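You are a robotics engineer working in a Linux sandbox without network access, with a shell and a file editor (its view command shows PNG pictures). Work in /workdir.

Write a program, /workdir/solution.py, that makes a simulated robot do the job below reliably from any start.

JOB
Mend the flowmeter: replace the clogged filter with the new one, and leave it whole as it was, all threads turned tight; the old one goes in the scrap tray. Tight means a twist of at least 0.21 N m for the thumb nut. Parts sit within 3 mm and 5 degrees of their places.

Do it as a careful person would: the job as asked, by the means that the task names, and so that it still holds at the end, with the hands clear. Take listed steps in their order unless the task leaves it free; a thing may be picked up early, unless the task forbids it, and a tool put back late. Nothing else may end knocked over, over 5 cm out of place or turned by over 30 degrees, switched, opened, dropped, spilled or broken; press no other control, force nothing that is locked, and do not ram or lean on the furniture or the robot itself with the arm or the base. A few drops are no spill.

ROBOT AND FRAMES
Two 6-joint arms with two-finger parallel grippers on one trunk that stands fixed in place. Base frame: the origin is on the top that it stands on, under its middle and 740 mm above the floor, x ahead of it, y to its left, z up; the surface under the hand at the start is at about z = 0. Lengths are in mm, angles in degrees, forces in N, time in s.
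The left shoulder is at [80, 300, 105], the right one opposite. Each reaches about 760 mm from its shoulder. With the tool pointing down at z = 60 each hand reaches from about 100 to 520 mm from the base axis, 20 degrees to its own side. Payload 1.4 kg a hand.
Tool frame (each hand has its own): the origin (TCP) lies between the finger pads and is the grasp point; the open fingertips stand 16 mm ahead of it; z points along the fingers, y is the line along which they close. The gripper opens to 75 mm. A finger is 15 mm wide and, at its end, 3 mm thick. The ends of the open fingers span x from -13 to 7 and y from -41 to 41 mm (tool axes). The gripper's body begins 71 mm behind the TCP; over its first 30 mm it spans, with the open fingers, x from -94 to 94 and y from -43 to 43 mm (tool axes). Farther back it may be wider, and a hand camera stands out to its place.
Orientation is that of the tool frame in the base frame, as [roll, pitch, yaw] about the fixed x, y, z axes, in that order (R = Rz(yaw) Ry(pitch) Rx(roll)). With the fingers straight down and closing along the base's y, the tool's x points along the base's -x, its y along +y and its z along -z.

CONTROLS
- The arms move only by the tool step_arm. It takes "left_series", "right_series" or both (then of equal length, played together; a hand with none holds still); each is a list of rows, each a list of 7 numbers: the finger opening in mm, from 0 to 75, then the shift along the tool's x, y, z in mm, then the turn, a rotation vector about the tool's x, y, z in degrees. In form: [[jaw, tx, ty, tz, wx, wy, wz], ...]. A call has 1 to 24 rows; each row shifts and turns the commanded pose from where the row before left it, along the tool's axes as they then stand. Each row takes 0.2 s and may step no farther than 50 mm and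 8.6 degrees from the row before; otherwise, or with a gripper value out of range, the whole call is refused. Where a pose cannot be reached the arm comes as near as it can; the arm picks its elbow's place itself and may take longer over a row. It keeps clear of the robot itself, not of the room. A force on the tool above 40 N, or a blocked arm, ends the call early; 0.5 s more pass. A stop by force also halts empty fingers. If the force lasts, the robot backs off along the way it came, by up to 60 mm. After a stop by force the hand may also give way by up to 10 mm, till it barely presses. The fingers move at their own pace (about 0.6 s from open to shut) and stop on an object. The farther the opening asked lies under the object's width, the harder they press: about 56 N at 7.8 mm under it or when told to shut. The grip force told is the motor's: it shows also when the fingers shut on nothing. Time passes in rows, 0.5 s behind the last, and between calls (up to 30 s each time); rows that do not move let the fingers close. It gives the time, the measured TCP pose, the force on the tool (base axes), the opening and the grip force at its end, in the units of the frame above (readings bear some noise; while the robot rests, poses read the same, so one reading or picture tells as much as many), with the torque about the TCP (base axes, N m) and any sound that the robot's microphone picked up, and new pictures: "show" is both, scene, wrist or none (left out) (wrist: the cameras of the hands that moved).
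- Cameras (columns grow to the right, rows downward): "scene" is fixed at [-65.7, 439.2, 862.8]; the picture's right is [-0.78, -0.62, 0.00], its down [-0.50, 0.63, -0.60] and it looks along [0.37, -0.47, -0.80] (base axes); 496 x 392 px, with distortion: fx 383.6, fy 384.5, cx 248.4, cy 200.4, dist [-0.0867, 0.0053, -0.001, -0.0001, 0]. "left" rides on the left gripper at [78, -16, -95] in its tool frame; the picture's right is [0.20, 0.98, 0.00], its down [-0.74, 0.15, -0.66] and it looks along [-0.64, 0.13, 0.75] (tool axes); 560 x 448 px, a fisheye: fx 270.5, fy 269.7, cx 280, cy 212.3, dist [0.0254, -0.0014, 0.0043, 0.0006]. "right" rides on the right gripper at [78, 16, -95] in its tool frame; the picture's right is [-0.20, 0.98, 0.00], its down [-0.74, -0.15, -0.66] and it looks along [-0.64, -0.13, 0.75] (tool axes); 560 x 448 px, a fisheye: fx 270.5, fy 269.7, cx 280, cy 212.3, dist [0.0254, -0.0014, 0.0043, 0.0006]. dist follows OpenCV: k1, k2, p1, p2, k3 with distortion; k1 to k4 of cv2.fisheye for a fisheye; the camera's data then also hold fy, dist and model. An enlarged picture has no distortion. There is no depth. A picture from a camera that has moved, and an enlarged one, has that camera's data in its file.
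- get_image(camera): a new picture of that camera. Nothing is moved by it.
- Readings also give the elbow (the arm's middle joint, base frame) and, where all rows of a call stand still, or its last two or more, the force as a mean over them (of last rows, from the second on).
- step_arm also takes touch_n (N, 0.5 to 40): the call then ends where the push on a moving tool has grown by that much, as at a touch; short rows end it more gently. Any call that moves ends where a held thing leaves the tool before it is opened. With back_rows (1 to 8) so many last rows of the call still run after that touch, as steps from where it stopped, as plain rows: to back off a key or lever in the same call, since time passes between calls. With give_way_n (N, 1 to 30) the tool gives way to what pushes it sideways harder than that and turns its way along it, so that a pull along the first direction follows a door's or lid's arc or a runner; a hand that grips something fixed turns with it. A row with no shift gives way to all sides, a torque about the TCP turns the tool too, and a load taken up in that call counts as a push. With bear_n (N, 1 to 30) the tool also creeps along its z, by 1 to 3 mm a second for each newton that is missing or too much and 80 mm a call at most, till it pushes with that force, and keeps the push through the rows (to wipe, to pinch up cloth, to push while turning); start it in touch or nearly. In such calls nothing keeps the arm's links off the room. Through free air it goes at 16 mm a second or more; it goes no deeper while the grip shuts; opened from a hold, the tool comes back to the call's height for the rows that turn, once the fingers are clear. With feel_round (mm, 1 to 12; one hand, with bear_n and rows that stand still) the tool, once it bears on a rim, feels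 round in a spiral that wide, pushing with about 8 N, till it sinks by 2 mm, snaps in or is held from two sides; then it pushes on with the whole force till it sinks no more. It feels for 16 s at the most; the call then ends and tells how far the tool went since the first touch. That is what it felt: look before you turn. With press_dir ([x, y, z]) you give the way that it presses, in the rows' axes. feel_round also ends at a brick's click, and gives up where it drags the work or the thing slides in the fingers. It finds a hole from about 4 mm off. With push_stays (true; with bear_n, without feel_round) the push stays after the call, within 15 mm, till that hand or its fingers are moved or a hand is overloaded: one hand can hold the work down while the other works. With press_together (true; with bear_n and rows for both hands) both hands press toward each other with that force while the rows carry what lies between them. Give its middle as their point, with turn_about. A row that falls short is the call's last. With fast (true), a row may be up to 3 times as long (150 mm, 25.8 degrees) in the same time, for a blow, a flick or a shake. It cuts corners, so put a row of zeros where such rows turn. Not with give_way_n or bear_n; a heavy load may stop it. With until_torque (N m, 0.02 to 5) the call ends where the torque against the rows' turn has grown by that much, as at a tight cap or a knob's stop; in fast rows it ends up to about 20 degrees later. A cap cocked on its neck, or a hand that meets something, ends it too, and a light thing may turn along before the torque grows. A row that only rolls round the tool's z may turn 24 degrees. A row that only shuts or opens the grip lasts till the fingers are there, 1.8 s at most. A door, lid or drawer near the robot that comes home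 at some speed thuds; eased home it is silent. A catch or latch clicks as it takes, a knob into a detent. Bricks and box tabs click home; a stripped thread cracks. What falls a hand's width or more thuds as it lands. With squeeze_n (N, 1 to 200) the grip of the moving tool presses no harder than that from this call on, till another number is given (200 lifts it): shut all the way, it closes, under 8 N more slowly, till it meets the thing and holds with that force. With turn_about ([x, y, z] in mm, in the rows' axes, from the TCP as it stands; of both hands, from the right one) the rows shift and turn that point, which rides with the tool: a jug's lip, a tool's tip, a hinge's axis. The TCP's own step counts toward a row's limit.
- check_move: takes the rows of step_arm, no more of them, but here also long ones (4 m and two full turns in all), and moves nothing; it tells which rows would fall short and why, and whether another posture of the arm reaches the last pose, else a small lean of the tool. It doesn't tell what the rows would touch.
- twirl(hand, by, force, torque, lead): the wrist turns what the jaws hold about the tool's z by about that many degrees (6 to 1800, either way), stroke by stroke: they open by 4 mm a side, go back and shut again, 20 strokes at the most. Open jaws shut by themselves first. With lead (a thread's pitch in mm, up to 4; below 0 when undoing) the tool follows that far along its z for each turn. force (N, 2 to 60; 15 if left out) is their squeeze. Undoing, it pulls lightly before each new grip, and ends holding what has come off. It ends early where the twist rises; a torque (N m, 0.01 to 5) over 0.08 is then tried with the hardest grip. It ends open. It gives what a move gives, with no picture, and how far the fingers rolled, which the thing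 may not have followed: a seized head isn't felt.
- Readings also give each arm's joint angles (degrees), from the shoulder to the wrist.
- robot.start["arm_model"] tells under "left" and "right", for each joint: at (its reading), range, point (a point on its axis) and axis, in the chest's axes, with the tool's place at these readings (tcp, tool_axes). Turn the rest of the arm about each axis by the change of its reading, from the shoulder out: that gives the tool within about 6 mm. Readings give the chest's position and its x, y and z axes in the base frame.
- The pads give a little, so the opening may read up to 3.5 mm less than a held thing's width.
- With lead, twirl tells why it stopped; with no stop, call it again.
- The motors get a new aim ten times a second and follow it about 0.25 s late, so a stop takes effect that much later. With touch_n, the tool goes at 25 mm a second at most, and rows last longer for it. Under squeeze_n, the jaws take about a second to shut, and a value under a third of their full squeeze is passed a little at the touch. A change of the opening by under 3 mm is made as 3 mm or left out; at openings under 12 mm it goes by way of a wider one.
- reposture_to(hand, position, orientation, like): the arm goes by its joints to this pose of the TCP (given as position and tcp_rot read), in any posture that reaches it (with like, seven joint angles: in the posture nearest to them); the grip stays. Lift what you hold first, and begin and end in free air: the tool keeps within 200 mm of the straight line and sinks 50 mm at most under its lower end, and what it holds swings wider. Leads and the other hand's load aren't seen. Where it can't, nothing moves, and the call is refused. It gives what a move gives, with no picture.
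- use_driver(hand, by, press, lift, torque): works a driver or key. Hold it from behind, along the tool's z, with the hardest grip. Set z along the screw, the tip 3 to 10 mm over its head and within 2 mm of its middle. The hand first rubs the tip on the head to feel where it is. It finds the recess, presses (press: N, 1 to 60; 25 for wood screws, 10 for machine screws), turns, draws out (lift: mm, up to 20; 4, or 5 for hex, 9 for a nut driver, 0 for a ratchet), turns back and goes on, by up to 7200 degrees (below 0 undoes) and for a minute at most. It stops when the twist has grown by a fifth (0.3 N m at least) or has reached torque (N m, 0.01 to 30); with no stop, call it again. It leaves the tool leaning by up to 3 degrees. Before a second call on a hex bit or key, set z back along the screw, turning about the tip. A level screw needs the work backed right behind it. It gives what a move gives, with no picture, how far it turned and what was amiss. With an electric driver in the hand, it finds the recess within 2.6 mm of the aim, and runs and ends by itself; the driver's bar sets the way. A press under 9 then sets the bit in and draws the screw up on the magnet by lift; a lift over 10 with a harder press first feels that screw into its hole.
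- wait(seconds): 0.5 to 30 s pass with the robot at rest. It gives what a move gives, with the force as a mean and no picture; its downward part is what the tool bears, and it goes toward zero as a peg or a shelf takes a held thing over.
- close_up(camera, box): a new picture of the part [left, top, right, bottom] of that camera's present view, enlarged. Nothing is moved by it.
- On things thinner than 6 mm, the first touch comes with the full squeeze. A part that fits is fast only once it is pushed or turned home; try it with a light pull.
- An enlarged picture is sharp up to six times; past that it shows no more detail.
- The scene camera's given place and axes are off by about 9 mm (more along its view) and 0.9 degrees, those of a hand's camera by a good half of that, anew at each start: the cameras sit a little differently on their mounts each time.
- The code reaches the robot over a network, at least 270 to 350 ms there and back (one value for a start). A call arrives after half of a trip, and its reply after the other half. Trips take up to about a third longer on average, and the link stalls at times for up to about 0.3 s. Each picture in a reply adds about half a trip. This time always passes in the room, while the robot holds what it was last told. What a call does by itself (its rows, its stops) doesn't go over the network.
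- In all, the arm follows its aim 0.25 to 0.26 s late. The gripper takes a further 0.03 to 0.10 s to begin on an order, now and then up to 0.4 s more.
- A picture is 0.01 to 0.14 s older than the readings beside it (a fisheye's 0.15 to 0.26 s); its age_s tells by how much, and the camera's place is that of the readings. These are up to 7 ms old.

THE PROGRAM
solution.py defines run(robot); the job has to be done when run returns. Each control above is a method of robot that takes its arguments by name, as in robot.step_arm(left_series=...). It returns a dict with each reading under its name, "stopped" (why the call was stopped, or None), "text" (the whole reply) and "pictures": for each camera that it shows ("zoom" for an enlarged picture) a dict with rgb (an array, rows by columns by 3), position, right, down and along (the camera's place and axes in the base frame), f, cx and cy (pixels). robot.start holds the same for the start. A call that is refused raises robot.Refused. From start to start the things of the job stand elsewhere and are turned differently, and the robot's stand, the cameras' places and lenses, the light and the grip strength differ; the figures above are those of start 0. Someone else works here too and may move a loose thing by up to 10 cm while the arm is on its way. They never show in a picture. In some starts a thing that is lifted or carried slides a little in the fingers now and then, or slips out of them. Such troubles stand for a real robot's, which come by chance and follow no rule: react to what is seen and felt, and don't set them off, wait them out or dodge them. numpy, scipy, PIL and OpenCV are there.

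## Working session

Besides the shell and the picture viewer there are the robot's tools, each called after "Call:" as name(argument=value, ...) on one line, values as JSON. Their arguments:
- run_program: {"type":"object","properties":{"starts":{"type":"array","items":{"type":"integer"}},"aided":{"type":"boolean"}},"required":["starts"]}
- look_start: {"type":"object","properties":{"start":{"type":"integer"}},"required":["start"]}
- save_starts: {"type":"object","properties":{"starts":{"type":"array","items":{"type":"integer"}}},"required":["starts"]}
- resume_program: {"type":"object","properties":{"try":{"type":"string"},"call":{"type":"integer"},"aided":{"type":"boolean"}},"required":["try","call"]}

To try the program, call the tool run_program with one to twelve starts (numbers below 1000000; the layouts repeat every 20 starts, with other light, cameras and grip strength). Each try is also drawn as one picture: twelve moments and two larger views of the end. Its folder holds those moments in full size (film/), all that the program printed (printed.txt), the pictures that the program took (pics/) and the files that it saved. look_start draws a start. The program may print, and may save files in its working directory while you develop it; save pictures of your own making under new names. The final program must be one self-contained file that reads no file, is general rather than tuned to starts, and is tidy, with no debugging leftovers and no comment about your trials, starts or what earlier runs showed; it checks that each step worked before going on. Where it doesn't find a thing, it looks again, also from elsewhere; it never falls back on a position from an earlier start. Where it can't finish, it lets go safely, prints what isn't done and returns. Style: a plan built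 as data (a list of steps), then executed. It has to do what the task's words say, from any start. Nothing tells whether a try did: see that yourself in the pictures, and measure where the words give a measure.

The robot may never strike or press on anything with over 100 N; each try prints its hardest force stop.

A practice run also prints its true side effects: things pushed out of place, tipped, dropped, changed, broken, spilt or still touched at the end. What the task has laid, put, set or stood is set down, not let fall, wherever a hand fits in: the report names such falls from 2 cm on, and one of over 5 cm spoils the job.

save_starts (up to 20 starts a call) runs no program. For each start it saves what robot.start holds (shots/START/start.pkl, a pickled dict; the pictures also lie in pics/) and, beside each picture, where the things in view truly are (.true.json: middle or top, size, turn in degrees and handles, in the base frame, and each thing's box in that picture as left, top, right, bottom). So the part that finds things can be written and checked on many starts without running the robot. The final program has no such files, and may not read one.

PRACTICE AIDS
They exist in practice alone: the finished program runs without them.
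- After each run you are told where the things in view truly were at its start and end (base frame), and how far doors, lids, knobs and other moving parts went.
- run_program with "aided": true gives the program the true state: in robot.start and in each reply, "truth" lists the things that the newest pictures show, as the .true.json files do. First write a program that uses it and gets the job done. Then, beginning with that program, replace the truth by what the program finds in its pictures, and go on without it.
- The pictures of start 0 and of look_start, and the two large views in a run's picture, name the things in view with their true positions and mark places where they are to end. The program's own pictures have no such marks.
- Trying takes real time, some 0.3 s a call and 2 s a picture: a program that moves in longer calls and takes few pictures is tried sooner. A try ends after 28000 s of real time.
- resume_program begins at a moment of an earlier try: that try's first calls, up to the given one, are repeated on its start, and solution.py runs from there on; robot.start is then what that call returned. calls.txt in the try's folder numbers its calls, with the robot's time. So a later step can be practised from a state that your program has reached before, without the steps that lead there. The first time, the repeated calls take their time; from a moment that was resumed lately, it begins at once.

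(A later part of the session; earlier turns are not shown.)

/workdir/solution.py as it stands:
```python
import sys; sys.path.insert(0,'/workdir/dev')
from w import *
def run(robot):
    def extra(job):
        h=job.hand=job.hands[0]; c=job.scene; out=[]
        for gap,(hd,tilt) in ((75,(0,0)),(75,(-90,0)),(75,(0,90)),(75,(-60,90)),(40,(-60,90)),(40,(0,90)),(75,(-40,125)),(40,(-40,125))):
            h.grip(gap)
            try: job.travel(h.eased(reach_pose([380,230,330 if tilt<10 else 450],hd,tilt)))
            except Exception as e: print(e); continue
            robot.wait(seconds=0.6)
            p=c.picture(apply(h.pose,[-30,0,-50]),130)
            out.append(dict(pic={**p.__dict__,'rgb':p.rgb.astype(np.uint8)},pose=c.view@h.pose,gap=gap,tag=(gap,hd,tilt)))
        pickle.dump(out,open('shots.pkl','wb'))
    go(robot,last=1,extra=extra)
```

```bash
cd /workdir && cat dev/w.py; cat dev/mock.py; cat dev/sum.py
```

```text
# dev wrapper: logging, truth, state saving
import sys,pickle,time,functools
import main as M
from main import *
np.set_printoptions(precision=1,suppress=True,linewidth=200)
T00=time.time(); LOG=[]; OUT=open('trace.txt','w'); S=dict(calls=0,t=0,truth={},job=None,meter=None,depth=0)
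def say(*a): print('%6.1f'%S['t'],' '*S['depth'],*a,file=OUT,flush=True)
class Spy:
    def __init__(s,robot): s.r=robot; s.start=robot.start; s.Refused=robot.Refused
    def __getattr__(s,n):
        f=getattr(s.r,n)
        def g(**kw):
            r=f(**kw); S['calls']+=1; S['t']=r.get('time_s',S['t'])
            if r.get('truth'): S['now']=r['truth']
            if r.get('stopped') or 'out of reach' in r['text']: say('!!',n,r['stopped'],[l for l in r['text'].split('\n') if not l.startswith(('right_','left_','chest','time'))])
            elif 'sound' in r['text'] or 'heard' in r['text']: say('!!',[l for l in r['text'].split('\n') if not l.startswith(('right_','left_','chest','time'))])
            return r
        return g
def truth(part):
    if S['meter'] is None or 'now' not in S: return None
    L=[t for t in S['now'] if part.name.startswith(t['name']) and 'centre' in t]
    if not L: return None
    return L
def versus(part,pose):
    L=truth(part)
    if not L: return ''
    c=apply(pose,[17 if 'nozzle' in part.name else 0,0,20 if 'tray' in part.name else part.height/2])
    t=min(L,key=lambda t:length(np.array(t['centre'])-S['meter']-c))
    return 'err%s yaw %s tilt %s'%(c-(np.array(t['centre'])-S['meter']),t['yaw']+90,t['tilt'])
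_fit=M.fit
def fit(picture,solids,guess,others,known,search):
    r=_fit(picture,solids,guess,others,known,search)
    LOG.append(dict(t=S['t'],pic={**picture.__dict__,'rgb':cv2.imencode('.jpg',picture.rgb.astype(np.uint8),[1,95])[1]},solids=solids,guess=guess,others=others,known=known,search=search,fit=r,who=sys._getframe(1).f_code.co_name))
    S['fit']='#%d share %.2f n %d'%(len(LOG)-1,r.share,r.count); return r
M.fit=fit
def hook(cls,name,after=None):
    f=getattr(cls,name)
    def g(self,*a,**k):
        if not after: say(name,*[x.name for x in a if isinstance(x,Part)]); S['depth']+=1
        S['fit']=''; old=self.hand.pose if cls is Job else None
        try: r=f(self,*a,**k)
        except Exception as e: say('EXC',name,repr(e)); raise
        finally:
            if not after: S['depth']-=1
        o=after and after(self,r,old,*a)
        if o: say(name,*o)
        return r
    setattr(cls,name,g)
def d6(T): v=untwist(T); return np.r_[v[:3],np.degrees(v[3:])]
hook(Job,'look_at_meter',lambda j,r,old:(r,S['fit'],d6(inverse(old)@j.hand.pose)))
hook(Job,'sight',lambda j,r,old,p,c,*a:(p.name,c.name,r,S['fit'],'P%d'%p.posture,*((p.pose[:3,3],'%.1f'%bearing(p.pose[:,0]),versus(p,p.pose)) if r else ())))
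hook(Job,'check_hold',lambda j,r,old,*a:(r,S['fit'],(j.hand.pose@j.hand.hold)[:3,3],'lean %.1f'%lean(j.hand.pose@j.hand.hold),'yaw %.1f'%bearing((j.hand.pose@j.hand.hold)[:,0]),'hold',j.hand.hold[:3,3],versus(j.hand.held,j.hand.pose@j.hand.hold)))
hook(Job,'best',lambda j,r,old,*a:(j.hand.side,r and np.hstack([x for x in r if np.ndim(x)<2])))
hook(Job,'spot_meter',lambda j,r,old,c:(c.name,r is not None,S['fit']))
hook(Job,'move_robot',lambda j,r,old,*a:(inverse(j.posts.pose)[:3,3],'%.1f'%bearing(inverse(j.posts.pose)[:,0]),S['meter']))
hook(Hand,'allows',lambda h,r,old,*a:('no',) if not r else None)
for n in ('free_spot','tipping_site'): hook(Job,n,lambda j,r,old,*a:(r[:3,3],bearing(r[:,0]).round()))
hook(Job,'travel',lambda j,r,old,g,*a:(j.hand.side,apply(g,FINGERTIPS),'off',j.hand.pose[:3,3]-g[:3,3],'lag',j.hand.lag))
hook(Hand,'ease_down',lambda h,r,old,p,*a:(apply(p,FINGERTIPS),'off',h.pose[:3,3]-p[:3,3]))
hook(Hand,'slide',lambda h,r,old,p,*a:(apply(p,FINGERTIPS),'off',h.pose[:3,3]-p[:3,3],'F',h.sense('wrist_force')) if sys._getframe(2).f_code.co_name!='ease_down' else None)
hook(Hand,'move',lambda h,r,old,p,*a:('tz',h.sense('torque')[2],'gap',h.sense('finger_gap'),'yawlag %.1f'%wrapped(bearing(h.pose[:,1])-bearing(p[-1][:,1])),'off',h.pose[:3,3]-p[-1][:3,3],'F',h.sense('wrist_force')) if sys._getframe(2).f_code.co_name=='tighten' else None)
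hook(Hand,'grip',lambda h,r,old,*a:(a,h.sense('finger_gap'),h.sense('grasp_force')))
hook(Hand,'synchronise',lambda h,r,old,*a:(h.lag,))
hook(Hand,'calibrate_mount',lambda h,r,old,*a:(r,S['fit']))
for n in 'locate use take_stance spin take put let_go tighten spot recover drop_out lies_at swing_back tip_over stand_up'.split(): hook(Job,n)
def cams(job): return job.hands+[job.scene]
def mark(job,tag):
    rb=job.scene.robot
    for h in cams(job): h.robot=None
    pickle.dump((job,S['calls'],S['meter'],tag),open(f"state_{S['calls']}.pkl",'wb'))
    for h in cams(job): h.robot=rb
    say('== MARK',tag,'call',S['calls'],'rt %.0f'%(time.time()-T00))
def finish(): pickle.dump(LOG,open('fits.pkl','wb'))
def go(robot,resume=None,last=None,extra=None):
    rb=Spy(robot); first=0
    if resume:
        job,S['calls'],S['meter'],(first,_)=pickle.load(open(f'/workdir/runs/{resume[0]}/state_{resume[1]}.pkl','rb'))
        for h in cams(job): h.robot=rb
        fresh=Job(rb)
        for a,b in zip(job.parts+job.hands,fresh.parts+fresh.hands):
            for k,v in b.__dict__.items():
                if k not in a.__dict__ or k in ('shape','waist','squeeze','marks','face'): a.__dict__[k]=v
            if isinstance(a,Part): a.assume(a.posture)
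    else:
        tr={t['name']:t for t in robot.start.get('truth') or []}
        if 'inlet nozzle' in tr: S['meter']=((np.array(tr['inlet nozzle']['centre'])-[17,0,93])/10).round()*10
        job=Job(rb)
    try:
        steps=plan(job)
        for i in range(first,last or len(steps)):
            mark(job,(i,steps[i][0]))
            if execute(job,steps[i:i+1]): print('NOT DONE',steps[i][0]); break
        else: mark(job,(last,'end')); print('done t=%.0f'%S['t'])
        if extra: extra(job)
    finally: finish()
    return job
PICS=[]
def shot(job,tag,around=None,radius=60):
    h=job.hand; p=h.picture(around,radius)
    PICS.append(dict(tag=tag,pic={**p.__dict__,'rgb':p.rgb.astype(np.uint8)},view=h.view,mount=h.mount,gap=h.sense('finger_gap'),truth=S.get('now'),meter=S['meter'],hold=h.hold)); pickle.dump(PICS,open('shots.pkl','wb'))
def tour(job,tag,at,radius,views=((0,10,45),(60,25,35),(-60,25,35),(0,40,20))):
    h=job.hand; at=np.array(at,float)
    for swing,tilt,up in views:
        job.travel(h.eased(reach_pose(at+[0,0,up+radius/2],h.heading_to(at)+swing,tilt)))
        if length(at[:2])<120: job.look_at_meter()
        shot(job,tag,at,radius)
_pat=Picture.pattern
def pattern(p,pts): r=_pat(p,pts); say('pattern %.3f'%r); return r
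Picture.pattern=pattern
def views(job,part,tag):
    job.locate(part); h=job.hand; solids=job.solids()
    tips=apply(part.pose,[0,0,part.height+30]); n=0
    for swing,tilt in ((0,10),(60,25),(-60,-10),(0,40),(-50,25),(70,-20)):
        pose=reach_pose(tips,h.heading_to(tips)+swing,tilt)
        if h.margin(pose)<3 or clearance(apply(pose,hand_points(h.jaw)),solids)<10 or not job.approachable(pose): continue
        job.travel(pose); shot(job,(part.name,tag,swing,tilt),apply(part.pose,[0,0,part.height/2]),part.radius+part.height/2+9); PICS[-1].update(pose=part.pose,others=job.bodies(h,part))
    shot(job,(part.name,tag,'whole')); PICS[-1].update(pose=part.pose,others=job.bodies(h,part))
    job.rest(); c=job.scene
    for p in (c.picture(),c.picture(apply(part.pose,[0,0,part.height/2]),part.radius+part.height/2+30)):
        PICS.append(dict(tag=(part.name,tag,'scene'),pic={**p.__dict__,'rgb':p.rgb.astype(np.uint8)},view=c.view,pose=part.pose,others=job.bodies(c,part),truth=S.get('now'),meter=S['meter']))
    pickle.dump(PICS,open('shots.pkl','wb'))
    job.locate(part)
def inject(robot,odds,most=3):
    """dev only: lets held parts fall in mid-carry"""
    rng=np.random.default_rng(int(abs(robot.start['left_position'][0]*977+robot.start['right_position'][1]*131))+int(time.time())%1000); left=[most]; _t=Job.travel
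    def travel(j,goal):
        h=j.hand; names=[f.f_code.co_name for f in (sys._getframe(k) for k in range(1,7))]
        if h.held and left[0] and 'recover' not in names and 'tip_over' not in names and rng.random()<odds.get(h.held.name.split()[1],0):
            left[0]-=1; P=line(h.aim,goal,10); P=P[rng.integers(len(P))].copy(); tip=apply(P,FINGERTIPS); tip[2]=rng.uniform(150,170) if length(tip[:2])<190 else rng.uniform(90,130)
            _t(j,h.eased(reach_pose(tip,h.heading_to(tip)+rng.choice([-70,70]),rng.choice([-35,50]))))
            say('!! INJECTED DROP',h.held.name,(h.pose@h.hold)[:3,3],'lean %d'%lean(h.pose@h.hold)); w=h.held.width
            h.play([(w+14,h.command-h.lag)]); h.grip(0)
        _t(j,goal)
    Job.travel=travel
def inject2(robot,odds,most=3,seed=0):
    """dev only: lets held parts fall at a random row of their real way"""
    rng=np.random.default_rng(int(abs(robot.start['left_position'][0]*977+robot.start['right_position'][1]*131))+seed); left=[most]; _t=Job.travel; _r=Hand.run; due=[None]
    def travel(j,goal):
        h=j.hand; names=[f.f_code.co_name for f in (sys._getframe(k) for k in range(1,7))]
        if h.held and left[0] and 'recover' not in names and 'tip_over' not in names and rng.random()<odds.get(h.held.name.split()[1],0):
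            due[0]=rng.uniform(0,1); left[0]-=1
        try: _t(j,goal)
        finally: due[0]=None
    def run(h,steps,learn=0.0,**kw):
        if due[0] is not None and h.held:
            rise=sys._getframe(2).f_code.co_name=='rise'; u=due[0]
            if not rise or u<0.25:
                k=int(len(steps)*(u*4 if rise else max(u-0.25,0)/0.75 if u>=0.25 else u)); due[0]=None; w=h.held.width
                P=h.model(steps[k][1])@h.hold; say('!! INJECTED DROP',h.held.name,P[:3,3],'lean %d'%lean(P),'row',k,'of',len(steps))
                h.play(steps[:k]+[(min(w+12,75),a) for _,a in steps[k:k+2]]+[(min(w+12,75),steps[k:k+2][-1][1])]); h.grip(0)
        return _r(h,steps,learn,**kw)
    Job.travel=travel; Hand.run=run
# kinematic mock: python3 dev/mock.py layouts seed  (seed>0: loose things get moved)
import os; os.environ['OMP_NUM_THREADS']=os.environ['OPENBLAS_NUM_THREADS']='1'
import traceback,sys,pickle,json,glob,time; sys.path.insert(0,'/workdir/dev')
import main as M
from main import *
cv2.setNumThreads(1); np.set_printoptions(precision=0,suppress=True,linewidth=200)
class Ref(Exception): pass
class Robot:
    Refused=Ref
    def __init__(s,n):
        s.start=pickle.load(open(f'/workdir/shots/{n}/start.pkl','rb')); s.r=dict(s.start); s.t=0; s.worst={}; s.job=None; s.step=''
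        s.T={k:frame(s.r[k+'_position'],Rotation.from_euler('xyz',s.r[k+'_tcp_rot'],True).as_matrix()) for k in FOOT}
        s.things={}
        for f in glob.glob(f'/workdir/shots/{n}/pics/*.true.json'):
            d=json.load(open(f)); s.things.update({t['name']:t for t in (d if isinstance(d,list) else d['things'])})
        s.meter=((np.array(s.things['inlet nozzle']['centre'])-[17,0,93])/10).round()*10
        s.tall={}
        for k in ('leaflet','carton','calculator','notebook'):
            if k in s.things:
                t=s.things[k]; a,b,c=np.array(t['size'])/2
                P=box((-a,a),(-b,b),[0])+(box((-a,a),(30,40),[2*c]) if k=='leaflet' else box((-a,a),(-b,b),[2*c]))
                s.tall[k]=Block(P,UNKNOWN).moved(frame([*(t['centre']-s.meter)[:2],0],rz(t['yaw'])))
    def note(s,k,v):
        if v<s.worst.get(k,(1e9,))[0]: s.worst[k]=(round(v),s.step,'/'.join(f.name for f in traceback.extract_stack() if f.name in 'inspect take put take_stance spin tighten hover use'.split()))
    def step_arm(s,**kw):
        k='left' if 'left_series' in kw else 'right'; s.r=dict(s.r,text='',stopped=None); j=s.job; h=j.hands[k!='left']
        for row in kw[k+'_series']:
            f=3 if kw.get('fast') else 1
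            if length(np.array(row[1:4]))>50*f or length(np.array(row[4:]))>8.6*f: raise Ref(f'row too long {row}')
            s.T[k]=s.T[k]@frame(row[1:4],turn(np.radians(row[4:]))); s.t+=.2
            q=backward(frame(-FOOT[k])@s.T[k]); s.note('limit',min(*(q-JOINT_LOW),*(JOINT_HIGH-q)))
            cam=rz(-q[0])@apply(forward(q),HAND_CAMERA); tip=apply(forward(q),FINGERTIPS)
            s.note('self',min(length(cam-[0,0,min(cam[2],-30)])-112,length(tip[:2])-160+.5*(tip[2]+105)))
            if j.truth:
                P=frame(-s.meter)@s.T[k]; pts=apply(P,hand_points(row[0]))
                if h.held: pts=np.vstack([pts,apply(P@h.hold,h.held.points)])
                A=rz(q[0]); p=FOOT[k]-s.meter+A[:,0]*20; J=[p]
                for a,l in zip(q[1:4],([0,0,UPPER_ARM],FOREARM,[0,0,WRIST])): A=A@ry(a); p=p+A@l; J.append(p)
                J.append(apply(P,[-44,0,-90])); arm=np.vstack([np.linspace(a,b,8) for a,b in zip(J,J[1:])])
                for n,b in s.tall.items(): s.note(n[:4],b.distance(pts).min()); s.note(n[:4]+'A',b.distance(arm).min()-40)
                s.note('pole',length(arm[:,:2]+s.meter[:2]).min()-65)
        gap=row[0]
        if h.held: gap=h.held.width-1.5
        elif gap<19: gap=min(j.parts[2:-1],key=lambda p:length(j.truth[p][:3,3]+[0,0,p.grip_height]-apply(h.pose,FINGERTIPS))).width-1.5
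        s.t+=1; s.r.update({k+'_finger_gap':gap,k+'_position':s.T[k][:3,3],k+'_tcp_rot':Rotation.from_matrix(s.T[k][:3,:3]).as_euler('xyz',True),k+'_torque':[0,0,.6*(row[0]==0)]}); return s.r
    def wait(s,**kw): return s.r
    def check_move(s,**kw): return dict(text='')
    def reposture_to(s,**kw): return s.r
class FakePic:
    def __init__(s,j): s.j=j
    def hues(s,p):
        j=s.j; S=[x.moved(j.truth[q]) for q in j.truth for x in q.solids]+list(j.rb.tall.values())
        W=TABLE+j.rb.meter
        return np.where((np.min([x.distance(TABLE) for x in S],0)>0)&(W[...,0]>-30)&(abs(W[...,1])<680),GREEN,METAL)
class J(Job):
    truth=None
    def look_at_meter(s): return True
    def check_hold(s): return True
    def find_meter(s):
        rb=s.rb; m=frame(rb.meter); s.scene.mount=s.scene.mount@m; s.posts.pose=inverse(m)
        for h in s.hands: h.anchor=inverse(m)@h.anchor
        s.truth={p:p.pose.copy() for p in s.parts if p.pose is not None}
        for p in (s.new_filter,s.tray): t=rb.things[p.name]; s.truth[p]=frame([*(t['centre']-rb.meter)[:2],0],rz(t['yaw']))
        return True
    def seen(s,part,camera):
        v=camera.view; return len(Outline(camera.lens,part.solids,v@s.truth[part],s.bodies(camera,part)).points)
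    def sight(s,part,camera,guess,doubt=3,yaws=0,share=0):
        if length(guess[:3,3]-s.truth[part][:3,3])<9 and s.seen(part,camera)>14: part.pose=s.truth[part].copy(); return True
        return False
    def spot(s,part,camera):
        if camera is s.scene or s.seen(part,camera)>14: part.pose=s.truth[part].copy(); return True
    def press_down(s,pose,h,near): s.hand.slide(pose); return 0
    def let_go(s,part): s.truth[part]=part.pose.copy(); Job.let_go(s,part)
    def spin(s,nut,st,turns,sq): Job.spin(s,nut,st,.1,sq); nut.pose[2,3]=70 if sq>40 else 62; s.rb.note('stroke',abs(st[1]-st[2]))
    def free_spot(s,p,*a): r=Job.free_spot(s,p,*a); s.log.append('%s@%s'%(p.name[-6:],r[:2,3]+s.rb.meter[:2])); return r
    def take(s,p,*a): r=Job.take(s,p,*a); s.log.append(s.hand.side[0].upper()); return r
Hand.calibrate_mount=lambda h:True
def shove(j,p,rng):
    for _ in range(50):
        P=frame([*polar(rng.uniform(50,100),rng.uniform(0,360)),0])@j.truth[p]@frame(axes=rz(rng.uniform(-20,20))); P[2,3]=0
        S=[x.moved(j.truth[q]) for q in j.truth if q is not p for x in q.solids]+list(j.rb.tall.values())
        pts=apply(P,p.points); pts=np.vstack([pts,(pts+P[:3,3])/2])
        if min(x.distance(pts).min() for x in S)>12 and P[0,3]+j.rb.meter[0]>60: j.truth[p]=P; j.log.append('%s->%s'%(p.name[-6:],P[:2,3]+j.rb.meter[:2])); return
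def one(n,seed):
    rb=Robot(n); j=rb.job=J(rb); j.rb=rb; j.log=[]; rng=np.random.default_rng(seed*100+n); t0=time.time()
    for h in j.hands: h.errors[:]=0
    Camera.picture=lambda c,*a:FakePic(j)
    for i,st in enumerate(plan(j)):
        rb.step=i
        if seed:
            p={10:j.tray,11:j.new_filter,12:j.straightener,13:j.nozzle,15:j.nuts[1]}.get(i)
            if p: shove(j,p,rng)
        if execute(j,[st]): print('NOT DONE',st[0]); break
    print(n,'t%d rt%d'%(rb.t,time.time()-t0),' '.join(j.log),{k:v for k,v in rb.worst.items() if v[0]<{'limit':1,'self':3,'stroke':70}.get(k,25)},flush=True)
if __name__=='__main__':
    for n in eval(sys.argv[1]): one(n,int(sys.argv[2]))
# python3 dev/sum.py RUN : odd lines of the traces
import sys,glob,re
for d in sorted(glob.glob(f'/workdir/runs/{int(sys.argv[1]):03d}_start{sys.argv[2] if len(sys.argv)>2 else "*"}')):
    L=open(d+'/trace.txt').read().split('\n'); print('#####',d.split('/')[-1],L[-2].strip()[:70]); step=''; tz=[]; fs={}; last=''
    for l in L:
        if 'MARK' in l: step=re.search(r'\((\w+)',l)[1]+' c'+re.search(r'call (\d+)',l)[1]
        elif '!!' in l or ('EXC' in l and l.split('(',1)[-1]!=last):
            last=l.split('(',1)[-1]
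            if 'left the tool' in l and int(step.split()[0])>=14 and 'EXC' not in l: tz.append('S')
            else: print(' ',step,re.sub(' +',' ',l)[:150])
        elif 'move tz' in l: tz.append(l.split('tz ')[1].split()[0])
        elif 'tighten' in l: tz.append('|')
        elif ' False ' in l: k=step.split()[0]+':'+l.split()[1][:5]; fs[k]=fs.get(k,0)+1
    E=[max(abs(float(x)) for x in m[1].split()) for l in L if (m:=re.search(r'err\[([^\]]*)\]',l)) and 'tray' not in l]
    print('  unseen',fs,'err>2.5:',sum(e>2.5 for e in E),'of',len(E)); print('  tz',' '.join(tz)[:400])
```

```bash
cd /workdir && (python3 dev/mock.py 'range(0,20,2)' 0 > /tmp/m0.txt 2>&1 &) ; timeout 570 python3 dev/mock.py 'range(1,20,2)' 0 > /tmp/m1.txt 2>&1; cat /tmp/m0.txt /tmp/m1.txt | cut -c1-330
```

```text
0 t701 rt61 L L L nozzle@[310. 280.] L htener@[ 175. -115.] L R R R R L L L {}
2 t698 rt61 L L L nozzle@[155.  50.] L htener@[360. 305.] L R R L L L L L {}
4 t686 rt59 L L L nozzle@[155.  50.] L htener@[260. -80.] L R L L L L L L {}
6 t692 rt59 L L L nozzle@[155.  50.] L htener@[360. 305.] L R L L L L L L {}
8 t692 rt56 L L L nozzle@[155.  50.] L htener@[305. 255.] L R L L L L L L {}
10 t654 rt60 L L L nozzle@[260. 495.] L htener@[175. 565.] L L L L L L L L {}
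12 t632 rt65 L L L nozzle@[325. 480.] L htener@[365.  45.] L L L L L L L L {}
14 t654 rt65 L L L nozzle@[170.  50.] L htener@[260. 550.] L L L L L L L L {}
16 t711 rt66 L L L nozzle@[155.  50.] L htener@[145. -60.] L R L L L L L L {}
1 t652 rt63 L L L nozzle@[360. 480.] L htener@[200. 470.] L L L L L L L L {}
3 t645 rt60 L L L nozzle@[155.  50.] L htener@[280. 355.] L L L L L L L L {}
5 t677 rt67 L L L nozzle@[215. 460.] L htener@[140. 540.] L L L L L L L L {}
7 t716 rt59 L L R nozzle@[155. -50.] R htener@[360. 205.] R R R R R L L R {'stroke': (45, 5, 'spin')}
9 t710 rt61 L L R nozzle@[155. -50.] R htener@[360. 205.] R R R R R L L R {'stroke': (45, 5, 'spin')}
11 t635 rt59 L  nut 2@[275. 455.] L L nozzle@[315. 575.] L htener@[335.  45.] L L L L L L L L {'stroke': (65, 6, 'spin')}
13 t721 rt59 L L R nozzle@[155. -50.] R htener@[360. 205.] R R R R R L L R {'stroke': (45, 5, 'spin')}
15 t683 rt67 L L L nozzle@[310. 430.] L htener@[330.  -5.] L L R R L L L L {'self': (-1, 11, 'inspect')}
17 t703 rt62 L L L nozzle@[360. 330.] L htener@[180.   5.] L R R R L L L L {}
```

```bash
cd /workdir && sleep 45; tail -n2 /tmp/m0.txt | cut -c1-300; tail -n1 /tmp/m1.txt | cut -c1-300; cp dev/main.py solution.py; cp -r src src_040; df -h /workdir | tail -1; du -sh runs
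```

```text
16 t711 rt66 L L L nozzle@[155.  50.] L htener@[145. -60.] L R L L L L L L {}
18 t712 rt67 L L L nozzle@[145. -90.] L htener@[310. 355.] L R L L L L L L {}
17 t703 rt62 L L L nozzle@[360. 330.] L htener@[180.   5.] L R R R L L L L {}
/dev/vda        252G   19G   63G  23% /
17G	runs
```

Call:
run_program(starts=[100,101,102,103,104,105,106,107,108,109,110,111])

```text
start 100: the program ran to its end; ended at 1752 s after 932 calls; force stops 0; side effects: none; picture: runs/040_start100/film.png
truly, at the start (base frame, mm): new filter middle [159.0, 197.0, 14.0], turned -121.0 degrees; flow straightener middle [310.0, 50.0, 91.0], turned -90.0 degrees; inlet nozzle middle [327.0, 50.0, 93.0], turned -90.0 degrees; thumb nut middle [378.0, 50.0, 70.0], turned -90.0 degrees; thumb nut middle [276.0, 109.0, 70.0], turned -90.0 degrees; thumb nut middle [276.0, -9.0, 70.0], turned -90.0 degrees; scrap top [337.0, -289.0, 4.0], turned -111.0 degrees; scrap tray middle [337.0, -289.0, 20.0], turned -111.0 degrees; calculator middle [640.0, -290.0, 10.0], turned -84.0 degrees; notebook middle [590.0, -480.0, 7.0], turned -104.0 degrees; carton middle [630.0, 520.0, 40.0], turned -85.0 degrees; leaflet middle [637.0, 52.0, 133.0], turned -91.0 degrees
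truly, at the end (base frame, mm): flow straightener middle [310.0, 50.0, 91.0], turned -90.0 degrees; inlet nozzle middle [327.0, 50.0, 93.0], turned -90.0 degrees; thumb nut middle [378.0, 50.0, 70.0], turned -27.0 degrees; thumb nut middle [276.0, 109.0, 70.0], turned 58.0 degrees; thumb nut middle [276.0, -9.0, 70.0], turned -158.0 degrees; clogged filter middle [337.0, -292.0, 18.0], turned -139.0 degrees; scrap top [337.0, -289.0, 4.0], turned -111.0 degrees; scrap tray middle [337.0, -289.0, 20.0], turned -111.0 degrees; notebook middle [590.0, -480.0, 7.0], turned -104.0 degrees
The flowmeter is mended.

start 101: the program ran to its end; ended at 1616 s after 881 calls; force stops 0; side effects: none; picture: runs/040_start101/film.png
truly, at the start (base frame, mm): new filter middle [253.0, 562.0, 14.0], turned -53.0 degrees; flow straightener middle [360.0, 250.0, 91.0], turned -90.0 degrees; inlet nozzle middle [377.0, 250.0, 93.0], turned -90.0 degrees; thumb nut middle [428.0, 250.0, 70.0], turned -90.0 degrees; thumb nut middle [326.0, 309.0, 70.0], turned -90.0 degrees; thumb nut middle [326.0, 191.0, 70.0], turned -90.0 degrees; leaflet middle [603.0, 262.0, 133.0], turned -92.0 degrees; notebook middle [640.0, -280.0, 7.0], turned -104.0 degrees; scrap tray middle [284.0, 5.0, 20.0], turned -59.0 degrees; calculator middle [690.0, -90.0, 10.0], turned -84.0 degrees
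truly, at the end (base frame, mm): inlet nozzle middle [377.0, 249.0, 93.0], turned -90.0 degrees; thumb nut middle [428.0, 250.0, 70.0], turned 95.0 degrees; thumb nut middle [326.0, 309.0, 70.0], turned 139.0 degrees; thumb nut middle [326.0, 191.0, 70.0], turned 76.0 degrees
The flowmeter is mended.

start 102: the program ran to its end; ended at 1637 s after 900 calls; force stops 0; side effects: none; picture: runs/040_start102/film.png
truly, at the start (base frame, mm): new filter middle [211.0, 176.0, 14.0], turned 159.0 degrees; inlet nozzle middle [377.0, 100.0, 93.0], turned -90.0 degrees; thumb nut middle [428.0, 100.0, 70.0], turned -90.0 degrees; thumb nut middle [326.0, 159.0, 70.0], turned -90.0 degrees; thumb nut middle [326.0, 41.0, 70.0], turned -90.0 degrees; scrap top [321.0, -175.0, 4.0], turned -78.0 degrees; scrap tray middle [321.0, -175.0, 20.0], turned -78.0 degrees; leaflet middle [641.0, 191.0, 133.0], turned -87.0 degrees; notebook middle [640.0, -430.0, 7.0], turned -104.0 degrees; calculator middle [690.0, -240.0, 10.0], turned -84.0 degrees; carton middle [680.0, 570.0, 40.0], turned -85.0 degrees
truly, at the end (base frame, mm): flow straightener middle [359.0, 100.0, 91.0], turned -90.0 degrees; inlet nozzle middle [376.0, 100.0, 93.0], turned -90.0 degrees; thumb nut middle [428.0, 100.0, 70.0], turned 83.0 degrees; thumb nut middle [326.0, 159.0, 70.0], turned 64.0 degrees; thumb nut middle [326.0, 41.0, 70.0], turned 100.0 degrees; clogged filter middle [322.0, -174.0, 18.0], turned -118.0 degrees; scrap top [321.0, -175.0, 4.0], turned -78.0 degrees; scrap tray middle [321.0, -175.0, 20.0], turned -78.0 degrees
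The flowmeter is mended.

start 103: the program ran to its end; ended at 2003 s after 1095 calls; force stops 0; side effects: none; picture: runs/040_start103/film.png
truly, at the start (base frame, mm): new filter middle [381.0, 320.0, 14.0], turned 166.0 degrees; flow straightener middle [360.0, 150.0, 91.0], turned -90.0 degrees; inlet nozzle middle [377.0, 150.0, 93.0], turned -90.0 degrees; thumb nut middle [428.0, 150.0, 70.0], turned -90.0 degrees; thumb nut middle [326.0, 209.0, 70.0], turned -90.0 degrees; thumb nut middle [326.0, 91.0, 70.0], turned -90.0 degrees; scrap top [256.0, -110.0, 4.0], turned -128.0 degrees; leaflet middle [615.0, 150.0, 133.0], turned -106.0 degrees; scrap tray middle [256.0, -110.0, 20.0], turned -128.0 degrees; notebook middle [640.0, -380.0, 7.0], turned -104.0 degrees; calculator middle [690.0, -190.0, 10.0], turned -84.0 degrees; carton middle [680.0, 620.0, 40.0], turned -85.0 degrees
truly, at the end (base frame, mm): flow straightener middle [359.0, 150.0, 91.0], turned -89.0 degrees; inlet nozzle middle [376.0, 150.0, 93.0], turned -90.0 degrees; thumb nut middle [428.0, 150.0, 70.0], turned 107.0 degrees; thumb nut middle [326.0, 209.0, 70.0], turned 134.0 degrees; thumb nut middle [326.0, 91.0, 70.0], turned 101.0 degrees; clogged filter middle [262.0, -115.0, 18.0], turned -128.0 degrees; scrap top [256.0, -110.0, 4.0], turned -128.0 degrees; scrap tray middle [256.0, -110.0, 20.0], turned -128.0 degrees
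Trouble: the thumb nut 2 slipped from the fingers
Trouble: the clogged filter is not in the tray
Trouble: the inlet nozzle slipped from the fingers
Trouble: the inlet nozzle slipped from the fingers
The flowmeter is mended.

start 104: the program ran to its end; ended at 1693 s after 917 calls; force stops 0; side effects: none; picture: runs/040_start104/film.png
truly, at the start (base frame, mm): new filter middle [354.0, 286.0, 14.0], turned 35.0 degrees; flow straightener middle [360.0, 100.0, 91.0], turned -90.0 degrees; inlet nozzle middle [377.0, 100.0, 93.0], turned -90.0 degrees; thumb nut middle [428.0, 100.0, 70.0], turned -90.0 degrees; thumb nut middle [326.0, 159.0, 70.0], turned -90.0 degrees; thumb nut middle [326.0, 41.0, 70.0], turned -90.0 degrees; scrap top [342.0, -217.0, 4.0], turned -62.0 degrees; scrap tray middle [342.0, -217.0, 20.0], turned -62.0 degrees; notebook middle [640.0, -430.0, 7.0], turned -104.0 degrees; leaflet middle [628.0, 79.0, 133.0], turned -91.0 degrees; calculator middle [690.0, -240.0, 10.0], turned -84.0 degrees; carton middle [680.0, 570.0, 40.0], turned -85.0 degrees
truly, at the end (base frame, mm): flow straightener middle [360.0, 101.0, 91.0], turned -88.0 degrees; inlet nozzle middle [377.0, 101.0, 93.0], turned -90.0 degrees; thumb nut middle [428.0, 100.0, 70.0], turned -166.0 degrees; thumb nut middle [326.0, 159.0, 70.0], turned 45.0 degrees; thumb nut middle [326.0, 41.0, 70.0], turned -135.0 degrees; clogged filter middle [344.0, -216.0, 18.0], turned -126.0 degrees; scrap top [342.0, -217.0, 4.0], turned -62.0 degrees; scrap tray middle [342.0, -217.0, 20.0], turned -62.0 degrees
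The flowmeter is mended.

start 105: the program ran to its end; ended at 1764 s after 1210 calls; force stops 0; side effects: none; picture: runs/040_start105/film.png
truly, at the start (base frame, mm): new filter middle [320.0, 380.0, 14.0], turned -163.0 degrees; flow straightener middle [260.0, 150.0, 91.0], turned -90.0 degrees; inlet nozzle middle [277.0, 150.0, 93.0], turned -90.0 degrees; thumb nut middle [328.0, 150.0, 70.0], turned -90.0 degrees; thumb nut middle [226.0, 209.0, 70.0], turned -90.0 degrees; thumb nut middle [226.0, 91.0, 70.0], turned -90.0 degrees; scrap top [168.0, -100.0, 4.0], turned -113.0 degrees; notebook middle [540.0, -380.0, 7.0], turned -104.0 degrees; leaflet middle [536.0, 126.0, 133.0], turned -92.0 degrees; calculator middle [590.0, -190.0, 10.0], turned -84.0 degrees; scrap tray middle [168.0, -100.0, 20.0], turned -113.0 degrees; carton middle [580.0, 620.0, 40.0], turned -85.0 degrees
truly, at the end (base frame, mm): flow straightener middle [260.0, 151.0, 91.0], turned -89.0 degrees; inlet nozzle middle [277.0, 151.0, 93.0], turned -90.0 degrees; thumb nut middle [328.0, 150.0, 70.0], turned 107.0 degrees; thumb nut middle [132.0, 189.0, 8.0], turned 88.0 degrees; thumb nut middle [294.0, 93.0, 64.0], turned -137.0 degrees; clogged filter middle [166.0, -101.0, 18.0], turned -129.0 degrees; scrap top [168.0, -100.0, 4.0], turned -113.0 degrees; notebook middle [540.0, -380.0, 7.0], turned -104.0 degrees; scrap tray middle [168.0, -100.0, 20.0], turned -113.0 degrees; carton middle [580.0, 620.0, 40.0], turned -85.0 degrees
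Trouble: the thumb nut 2 slipped from the fingers
Trouble: neither hand can get there
Trouble: neither hand can get there
Trouble: neither hand can get there
Trouble: neither hand can get there
Trouble: neither hand can get there
Not done: screw thumb nut 2 on tight; screw thumb nut 3 on tight; take the hand away

start 106: the program ran to its end; ended at 1594 s after 857 calls; force stops 0; side effects: none; picture: runs/040_start106/film.png
truly, at the start (base frame, mm): new filter middle [257.0, 270.0, 14.0], turned -72.0 degrees; flow straightener middle [360.0, 100.0, 91.0], turned -90.0 degrees; inlet nozzle middle [377.0, 100.0, 93.0], turned -90.0 degrees; thumb nut middle [428.0, 100.0, 70.0], turned -90.0 degrees; thumb nut middle [326.0, 159.0, 70.0], turned -90.0 degrees; thumb nut middle [326.0, 41.0, 70.0], turned -90.0 degrees; scrap top [301.0, -199.0, 4.0], turned -113.0 degrees; scrap tray middle [301.0, -199.0, 20.0], turned -113.0 degrees; notebook middle [640.0, -430.0, 7.0], turned -104.0 degrees; leaflet middle [648.0, 98.0, 133.0], turned -79.0 degrees; calculator middle [690.0, -240.0, 10.0], turned -84.0 degrees; carton middle [680.0, 570.0, 40.0], turned -85.0 degrees
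truly, at the end (base frame, mm): flow straightener middle [360.0, 100.0, 91.0], turned -90.0 degrees; inlet nozzle middle [376.0, 100.0, 93.0], turned -90.0 degrees; thumb nut middle [428.0, 100.0, 70.0], turned 115.0 degrees; thumb nut middle [326.0, 159.0, 70.0], turned 54.0 degrees; thumb nut middle [326.0, 41.0, 70.0], turned -147.0 degrees; clogged filter middle [304.0, -200.0, 18.0], turned -120.0 degrees; scrap top [301.0, -199.0, 4.0], turned -113.0 degrees; scrap tray middle [301.0, -199.0, 20.0], turned -113.0 degrees
The flowmeter is mended.

start 107: the program ran to its end; ended at 1983 s after 1024 calls; force stops 0; side effects: none; picture: runs/040_start107/film.png
truly, at the start (base frame, mm): new filter middle [173.0, 243.0, 14.0], turned -163.0 degrees; flow straightener middle [360.0, 0.0, 91.0], turned -90.0 degrees; inlet nozzle middle [377.0, 0.0, 93.0], turned -90.0 degrees; thumb nut middle [428.0, 0.0, 70.0], turned -90.0 degrees; thumb nut middle [326.0, 59.0, 70.0], turned -90.0 degrees; thumb nut middle [326.0, -59.0, 70.0], turned -90.0 degrees; scrap top [322.0, -293.0, 4.0], turned -85.0 degrees; scrap tray middle [322.0, -293.0, 20.0], turned -85.0 degrees; leaflet middle [630.0, 101.0, 133.0], turned -72.0 degrees; calculator middle [690.0, -340.0, 10.0], turned -84.0 degrees; carton middle [680.0, 470.0, 40.0], turned -85.0 degrees; notebook middle [640.0, -530.0, 7.0], turned -104.0 degrees
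truly, at the end (base frame, mm): flow straightener middle [361.0, -1.0, 91.0], turned -90.0 degrees; inlet nozzle middle [377.0, 0.0, 93.0], turned -89.0 degrees; thumb nut middle [428.0, 0.0, 70.0], turned -100.0 degrees; thumb nut middle [326.0, 59.0, 70.0], turned -22.0 degrees; thumb nut middle [326.0, -59.0, 70.0], turned -99.0 degrees; clogged filter middle [322.0, -295.0, 18.0], turned -136.0 degrees; scrap top [322.0, -293.0, 4.0], turned -85.0 degrees; scrap tray middle [322.0, -293.0, 20.0], turned -85.0 degrees
Trouble: the thumb nut 1 does not come off
The flowmeter is mended.

start 108: the program ran to its end; ended at 1790 s after 935 calls; force stops 0; side effects: none; picture: runs/040_start108/film.png
truly, at the start (base frame, mm): new filter middle [402.0, 216.0, 14.0], turned 87.0 degrees; flow straightener middle [360.0, 50.0, 91.0], turned -90.0 degrees; inlet nozzle middle [377.0, 50.0, 93.0], turned -90.0 degrees; thumb nut middle [428.0, 50.0, 70.0], turned -90.0 degrees; thumb nut middle [326.0, 109.0, 70.0], turned -90.0 degrees; thumb nut middle [326.0, -9.0, 70.0], turned -90.0 degrees; scrap top [350.0, -247.0, 4.0], turned -86.0 degrees; scrap tray middle [350.0, -247.0, 20.0], turned -86.0 degrees; calculator middle [690.0, -290.0, 10.0], turned -84.0 degrees; notebook middle [640.0, -480.0, 7.0], turned -104.0 degrees; carton middle [680.0, 520.0, 40.0], turned -85.0 degrees; leaflet middle [667.0, 30.0, 133.0], turned -93.0 degrees
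truly, at the end (base frame, mm): flow straightener middle [360.0, 50.0, 91.0], turned -90.0 degrees; inlet nozzle middle [376.0, 50.0, 93.0], turned -90.0 degrees; thumb nut middle [428.0, 50.0, 70.0], turned 141.0 degrees; thumb nut middle [326.0, 109.0, 70.0], turned 45.0 degrees; thumb nut middle [326.0, -9.0, 70.0], turned 150.0 degrees; clogged filter middle [360.0, -249.0, 18.0], turned -131.0 degrees; scrap top [350.0, -247.0, 4.0], turned -86.0 degrees; scrap tray middle [350.0, -247.0, 20.0], turned -86.0 degrees
Trouble: the inlet nozzle slipped from the fingers
The flowmeter is mended.

start 109: the program ran to its end; ended at 1770 s after 1003 calls; force stops 0; side effects: none; picture: runs/040_start109/film.png
truly, at the start (base frame, mm): new filter middle [215.0, 125.0, 14.0], turned 53.0 degrees; flow straightener middle [360.0, 0.0, 91.0], turned -90.0 degrees; inlet nozzle middle [377.0, 0.0, 93.0], turned -90.0 degrees; thumb nut middle [428.0, 0.0, 70.0], turned -90.0 degrees; thumb nut middle [326.0, 59.0, 70.0], turned -90.0 degrees; thumb nut middle [326.0, -59.0, 70.0], turned -90.0 degrees; scrap top [347.0, -224.0, 4.0], turned -97.0 degrees; scrap tray middle [347.0, -224.0, 20.0], turned -97.0 degrees; calculator middle [690.0, -340.0, 10.0], turned -84.0 degrees; carton middle [680.0, 470.0, 40.0], turned -85.0 degrees; leaflet middle [642.0, -33.0, 133.0], turned -93.0 degrees; notebook middle [640.0, -530.0, 7.0], turned -104.0 degrees
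truly, at the end (base frame, mm): new filter middle [360.0, 0.0, 64.0], turned 29.0 degrees; flow straightener middle [361.0, 0.0, 91.0], turned -89.0 degrees; inlet nozzle middle [377.0, -1.0, 93.0], turned -90.0 degrees; thumb nut middle [428.0, 0.0, 70.0], turned 42.0 degrees; thumb nut middle [326.0, 59.0, 70.0], turned 135.0 degrees; thumb nut middle [326.0, -59.0, 70.0], turned 48.0 degrees; scrap tray middle [347.0, -224.0, 20.0], turned -97.0 degrees
The flowmeter is mended.

start 110: the program ran to its end; ended at 1743 s after 985 calls; force stops 0; side effects: none; picture: runs/040_start110/film.png
truly, at the start (base frame, mm): new filter middle [264.0, 364.0, 14.0], turned 163.0 degrees; flow straightener middle [260.0, 150.0, 91.0], turned -90.0 degrees; inlet nozzle middle [277.0, 150.0, 93.0], turned -90.0 degrees; thumb nut middle [328.0, 150.0, 70.0], turned -90.0 degrees; thumb nut middle [226.0, 209.0, 70.0], turned -90.0 degrees; thumb nut middle [226.0, 91.0, 70.0], turned -90.0 degrees; scrap top [265.0, -160.0, 4.0], turned -92.0 degrees; notebook middle [540.0, -380.0, 7.0], turned -104.0 degrees; scrap tray middle [265.0, -160.0, 20.0], turned -92.0 degrees; leaflet middle [561.0, 113.0, 133.0], turned -96.0 degrees; calculator middle [590.0, -190.0, 10.0], turned -84.0 degrees; carton middle [580.0, 620.0, 40.0], turned -85.0 degrees
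truly, at the end (base frame, mm): flow straightener middle [260.0, 150.0, 91.0], turned -75.0 degrees; inlet nozzle middle [277.0, 150.0, 93.0], turned -90.0 degrees; thumb nut middle [328.0, 150.0, 70.0], turned -124.0 degrees; thumb nut middle [226.0, 209.0, 70.0], turned -101.0 degrees; thumb nut middle [226.0, 91.0, 70.0], turned 57.0 degrees; clogged filter middle [272.0, -160.0, 18.0], turned -118.0 degrees; scrap top [265.0, -160.0, 4.0], turned -92.0 degrees; scrap tray middle [265.0, -160.0, 20.0], turned -92.0 degrees; notebook middle [540.0, -380.0, 7.0], turned -104.0 degrees; carton middle [580.0, 620.0, 40.0], turned -85.0 degrees
Trouble: the flow straightener slipped from the fingers
The flowmeter is mended.

start 111: the program ran to its end; ended at 1672 s after 983 calls; force stops 0; side effects: none; picture: runs/040_start111/film.png
truly, at the start (base frame, mm): new filter middle [194.0, 522.0, 14.0], turned 78.0 degrees; flow straightener middle [259.0, 250.0, 91.0], turned -89.0 degrees; inlet nozzle middle [276.0, 250.0, 93.0], turned -90.0 degrees; thumb nut middle [328.0, 250.0, 70.0], turned -90.0 degrees; thumb nut middle [226.0, 309.0, 70.0], turned -90.0 degrees; thumb nut middle [226.0, 191.0, 70.0], turned -90.0 degrees; scrap top [171.0, -30.0, 4.0], turned -126.0 degrees; leaflet middle [505.0, 349.0, 133.0], turned -98.0 degrees; notebook middle [540.0, -280.0, 7.0], turned -104.0 degrees; calculator middle [590.0, -90.0, 10.0], turned -84.0 degrees; scrap tray middle [171.0, -30.0, 20.0], turned -126.0 degrees
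truly, at the end (base frame, mm): flow straightener middle [260.0, 250.0, 91.0], turned -91.0 degrees; inlet nozzle middle [276.0, 249.0, 93.0], turned -90.0 degrees; thumb nut middle [328.0, 250.0, 70.0], turned 30.0 degrees; thumb nut middle [226.0, 309.0, 70.0], turned 167.0 degrees; thumb nut middle [226.0, 191.0, 70.0], turned -92.0 degrees; clogged filter middle [169.0, -30.0, 18.0], turned -148.0 degrees; scrap top [171.0, -30.0, 4.0], turned -126.0 degrees; leaflet middle [505.0, 349.0, 133.0], turned -98.0 degrees
The flowmeter is mended.
```

View /workdir/runs/040_start105/film.png

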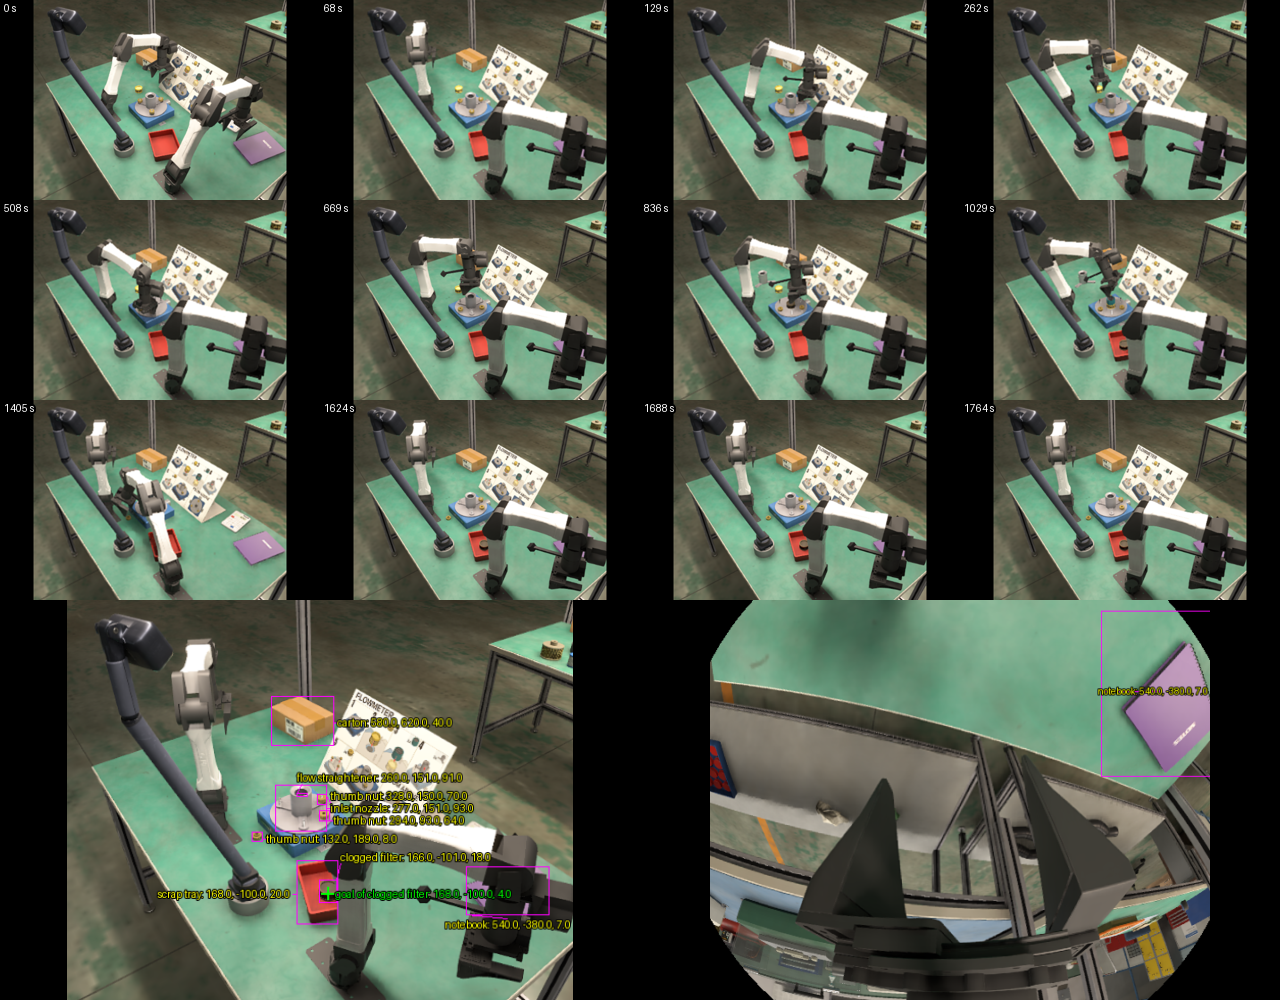

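```bash
cd /workdir; cp solution.py dev/sol_040_standalone.py; ls runs/040_start105 | head; wc -l runs/040_start105/calls.txt; grep -n "left the tool\|slip" runs/040_start105/calls.txt | cut -c1-250 | head -20; sed -n 1,3p runs/040_start105/calls.txt | cut -c1-300
```

```text
calls.txt
film
film.png
pics
printed.txt
solution.py
1210 runs/040_start105/calls.txt
1 1.7 s step_arm
2 2.8 s reposture_to
3 3.1 s check_move
```

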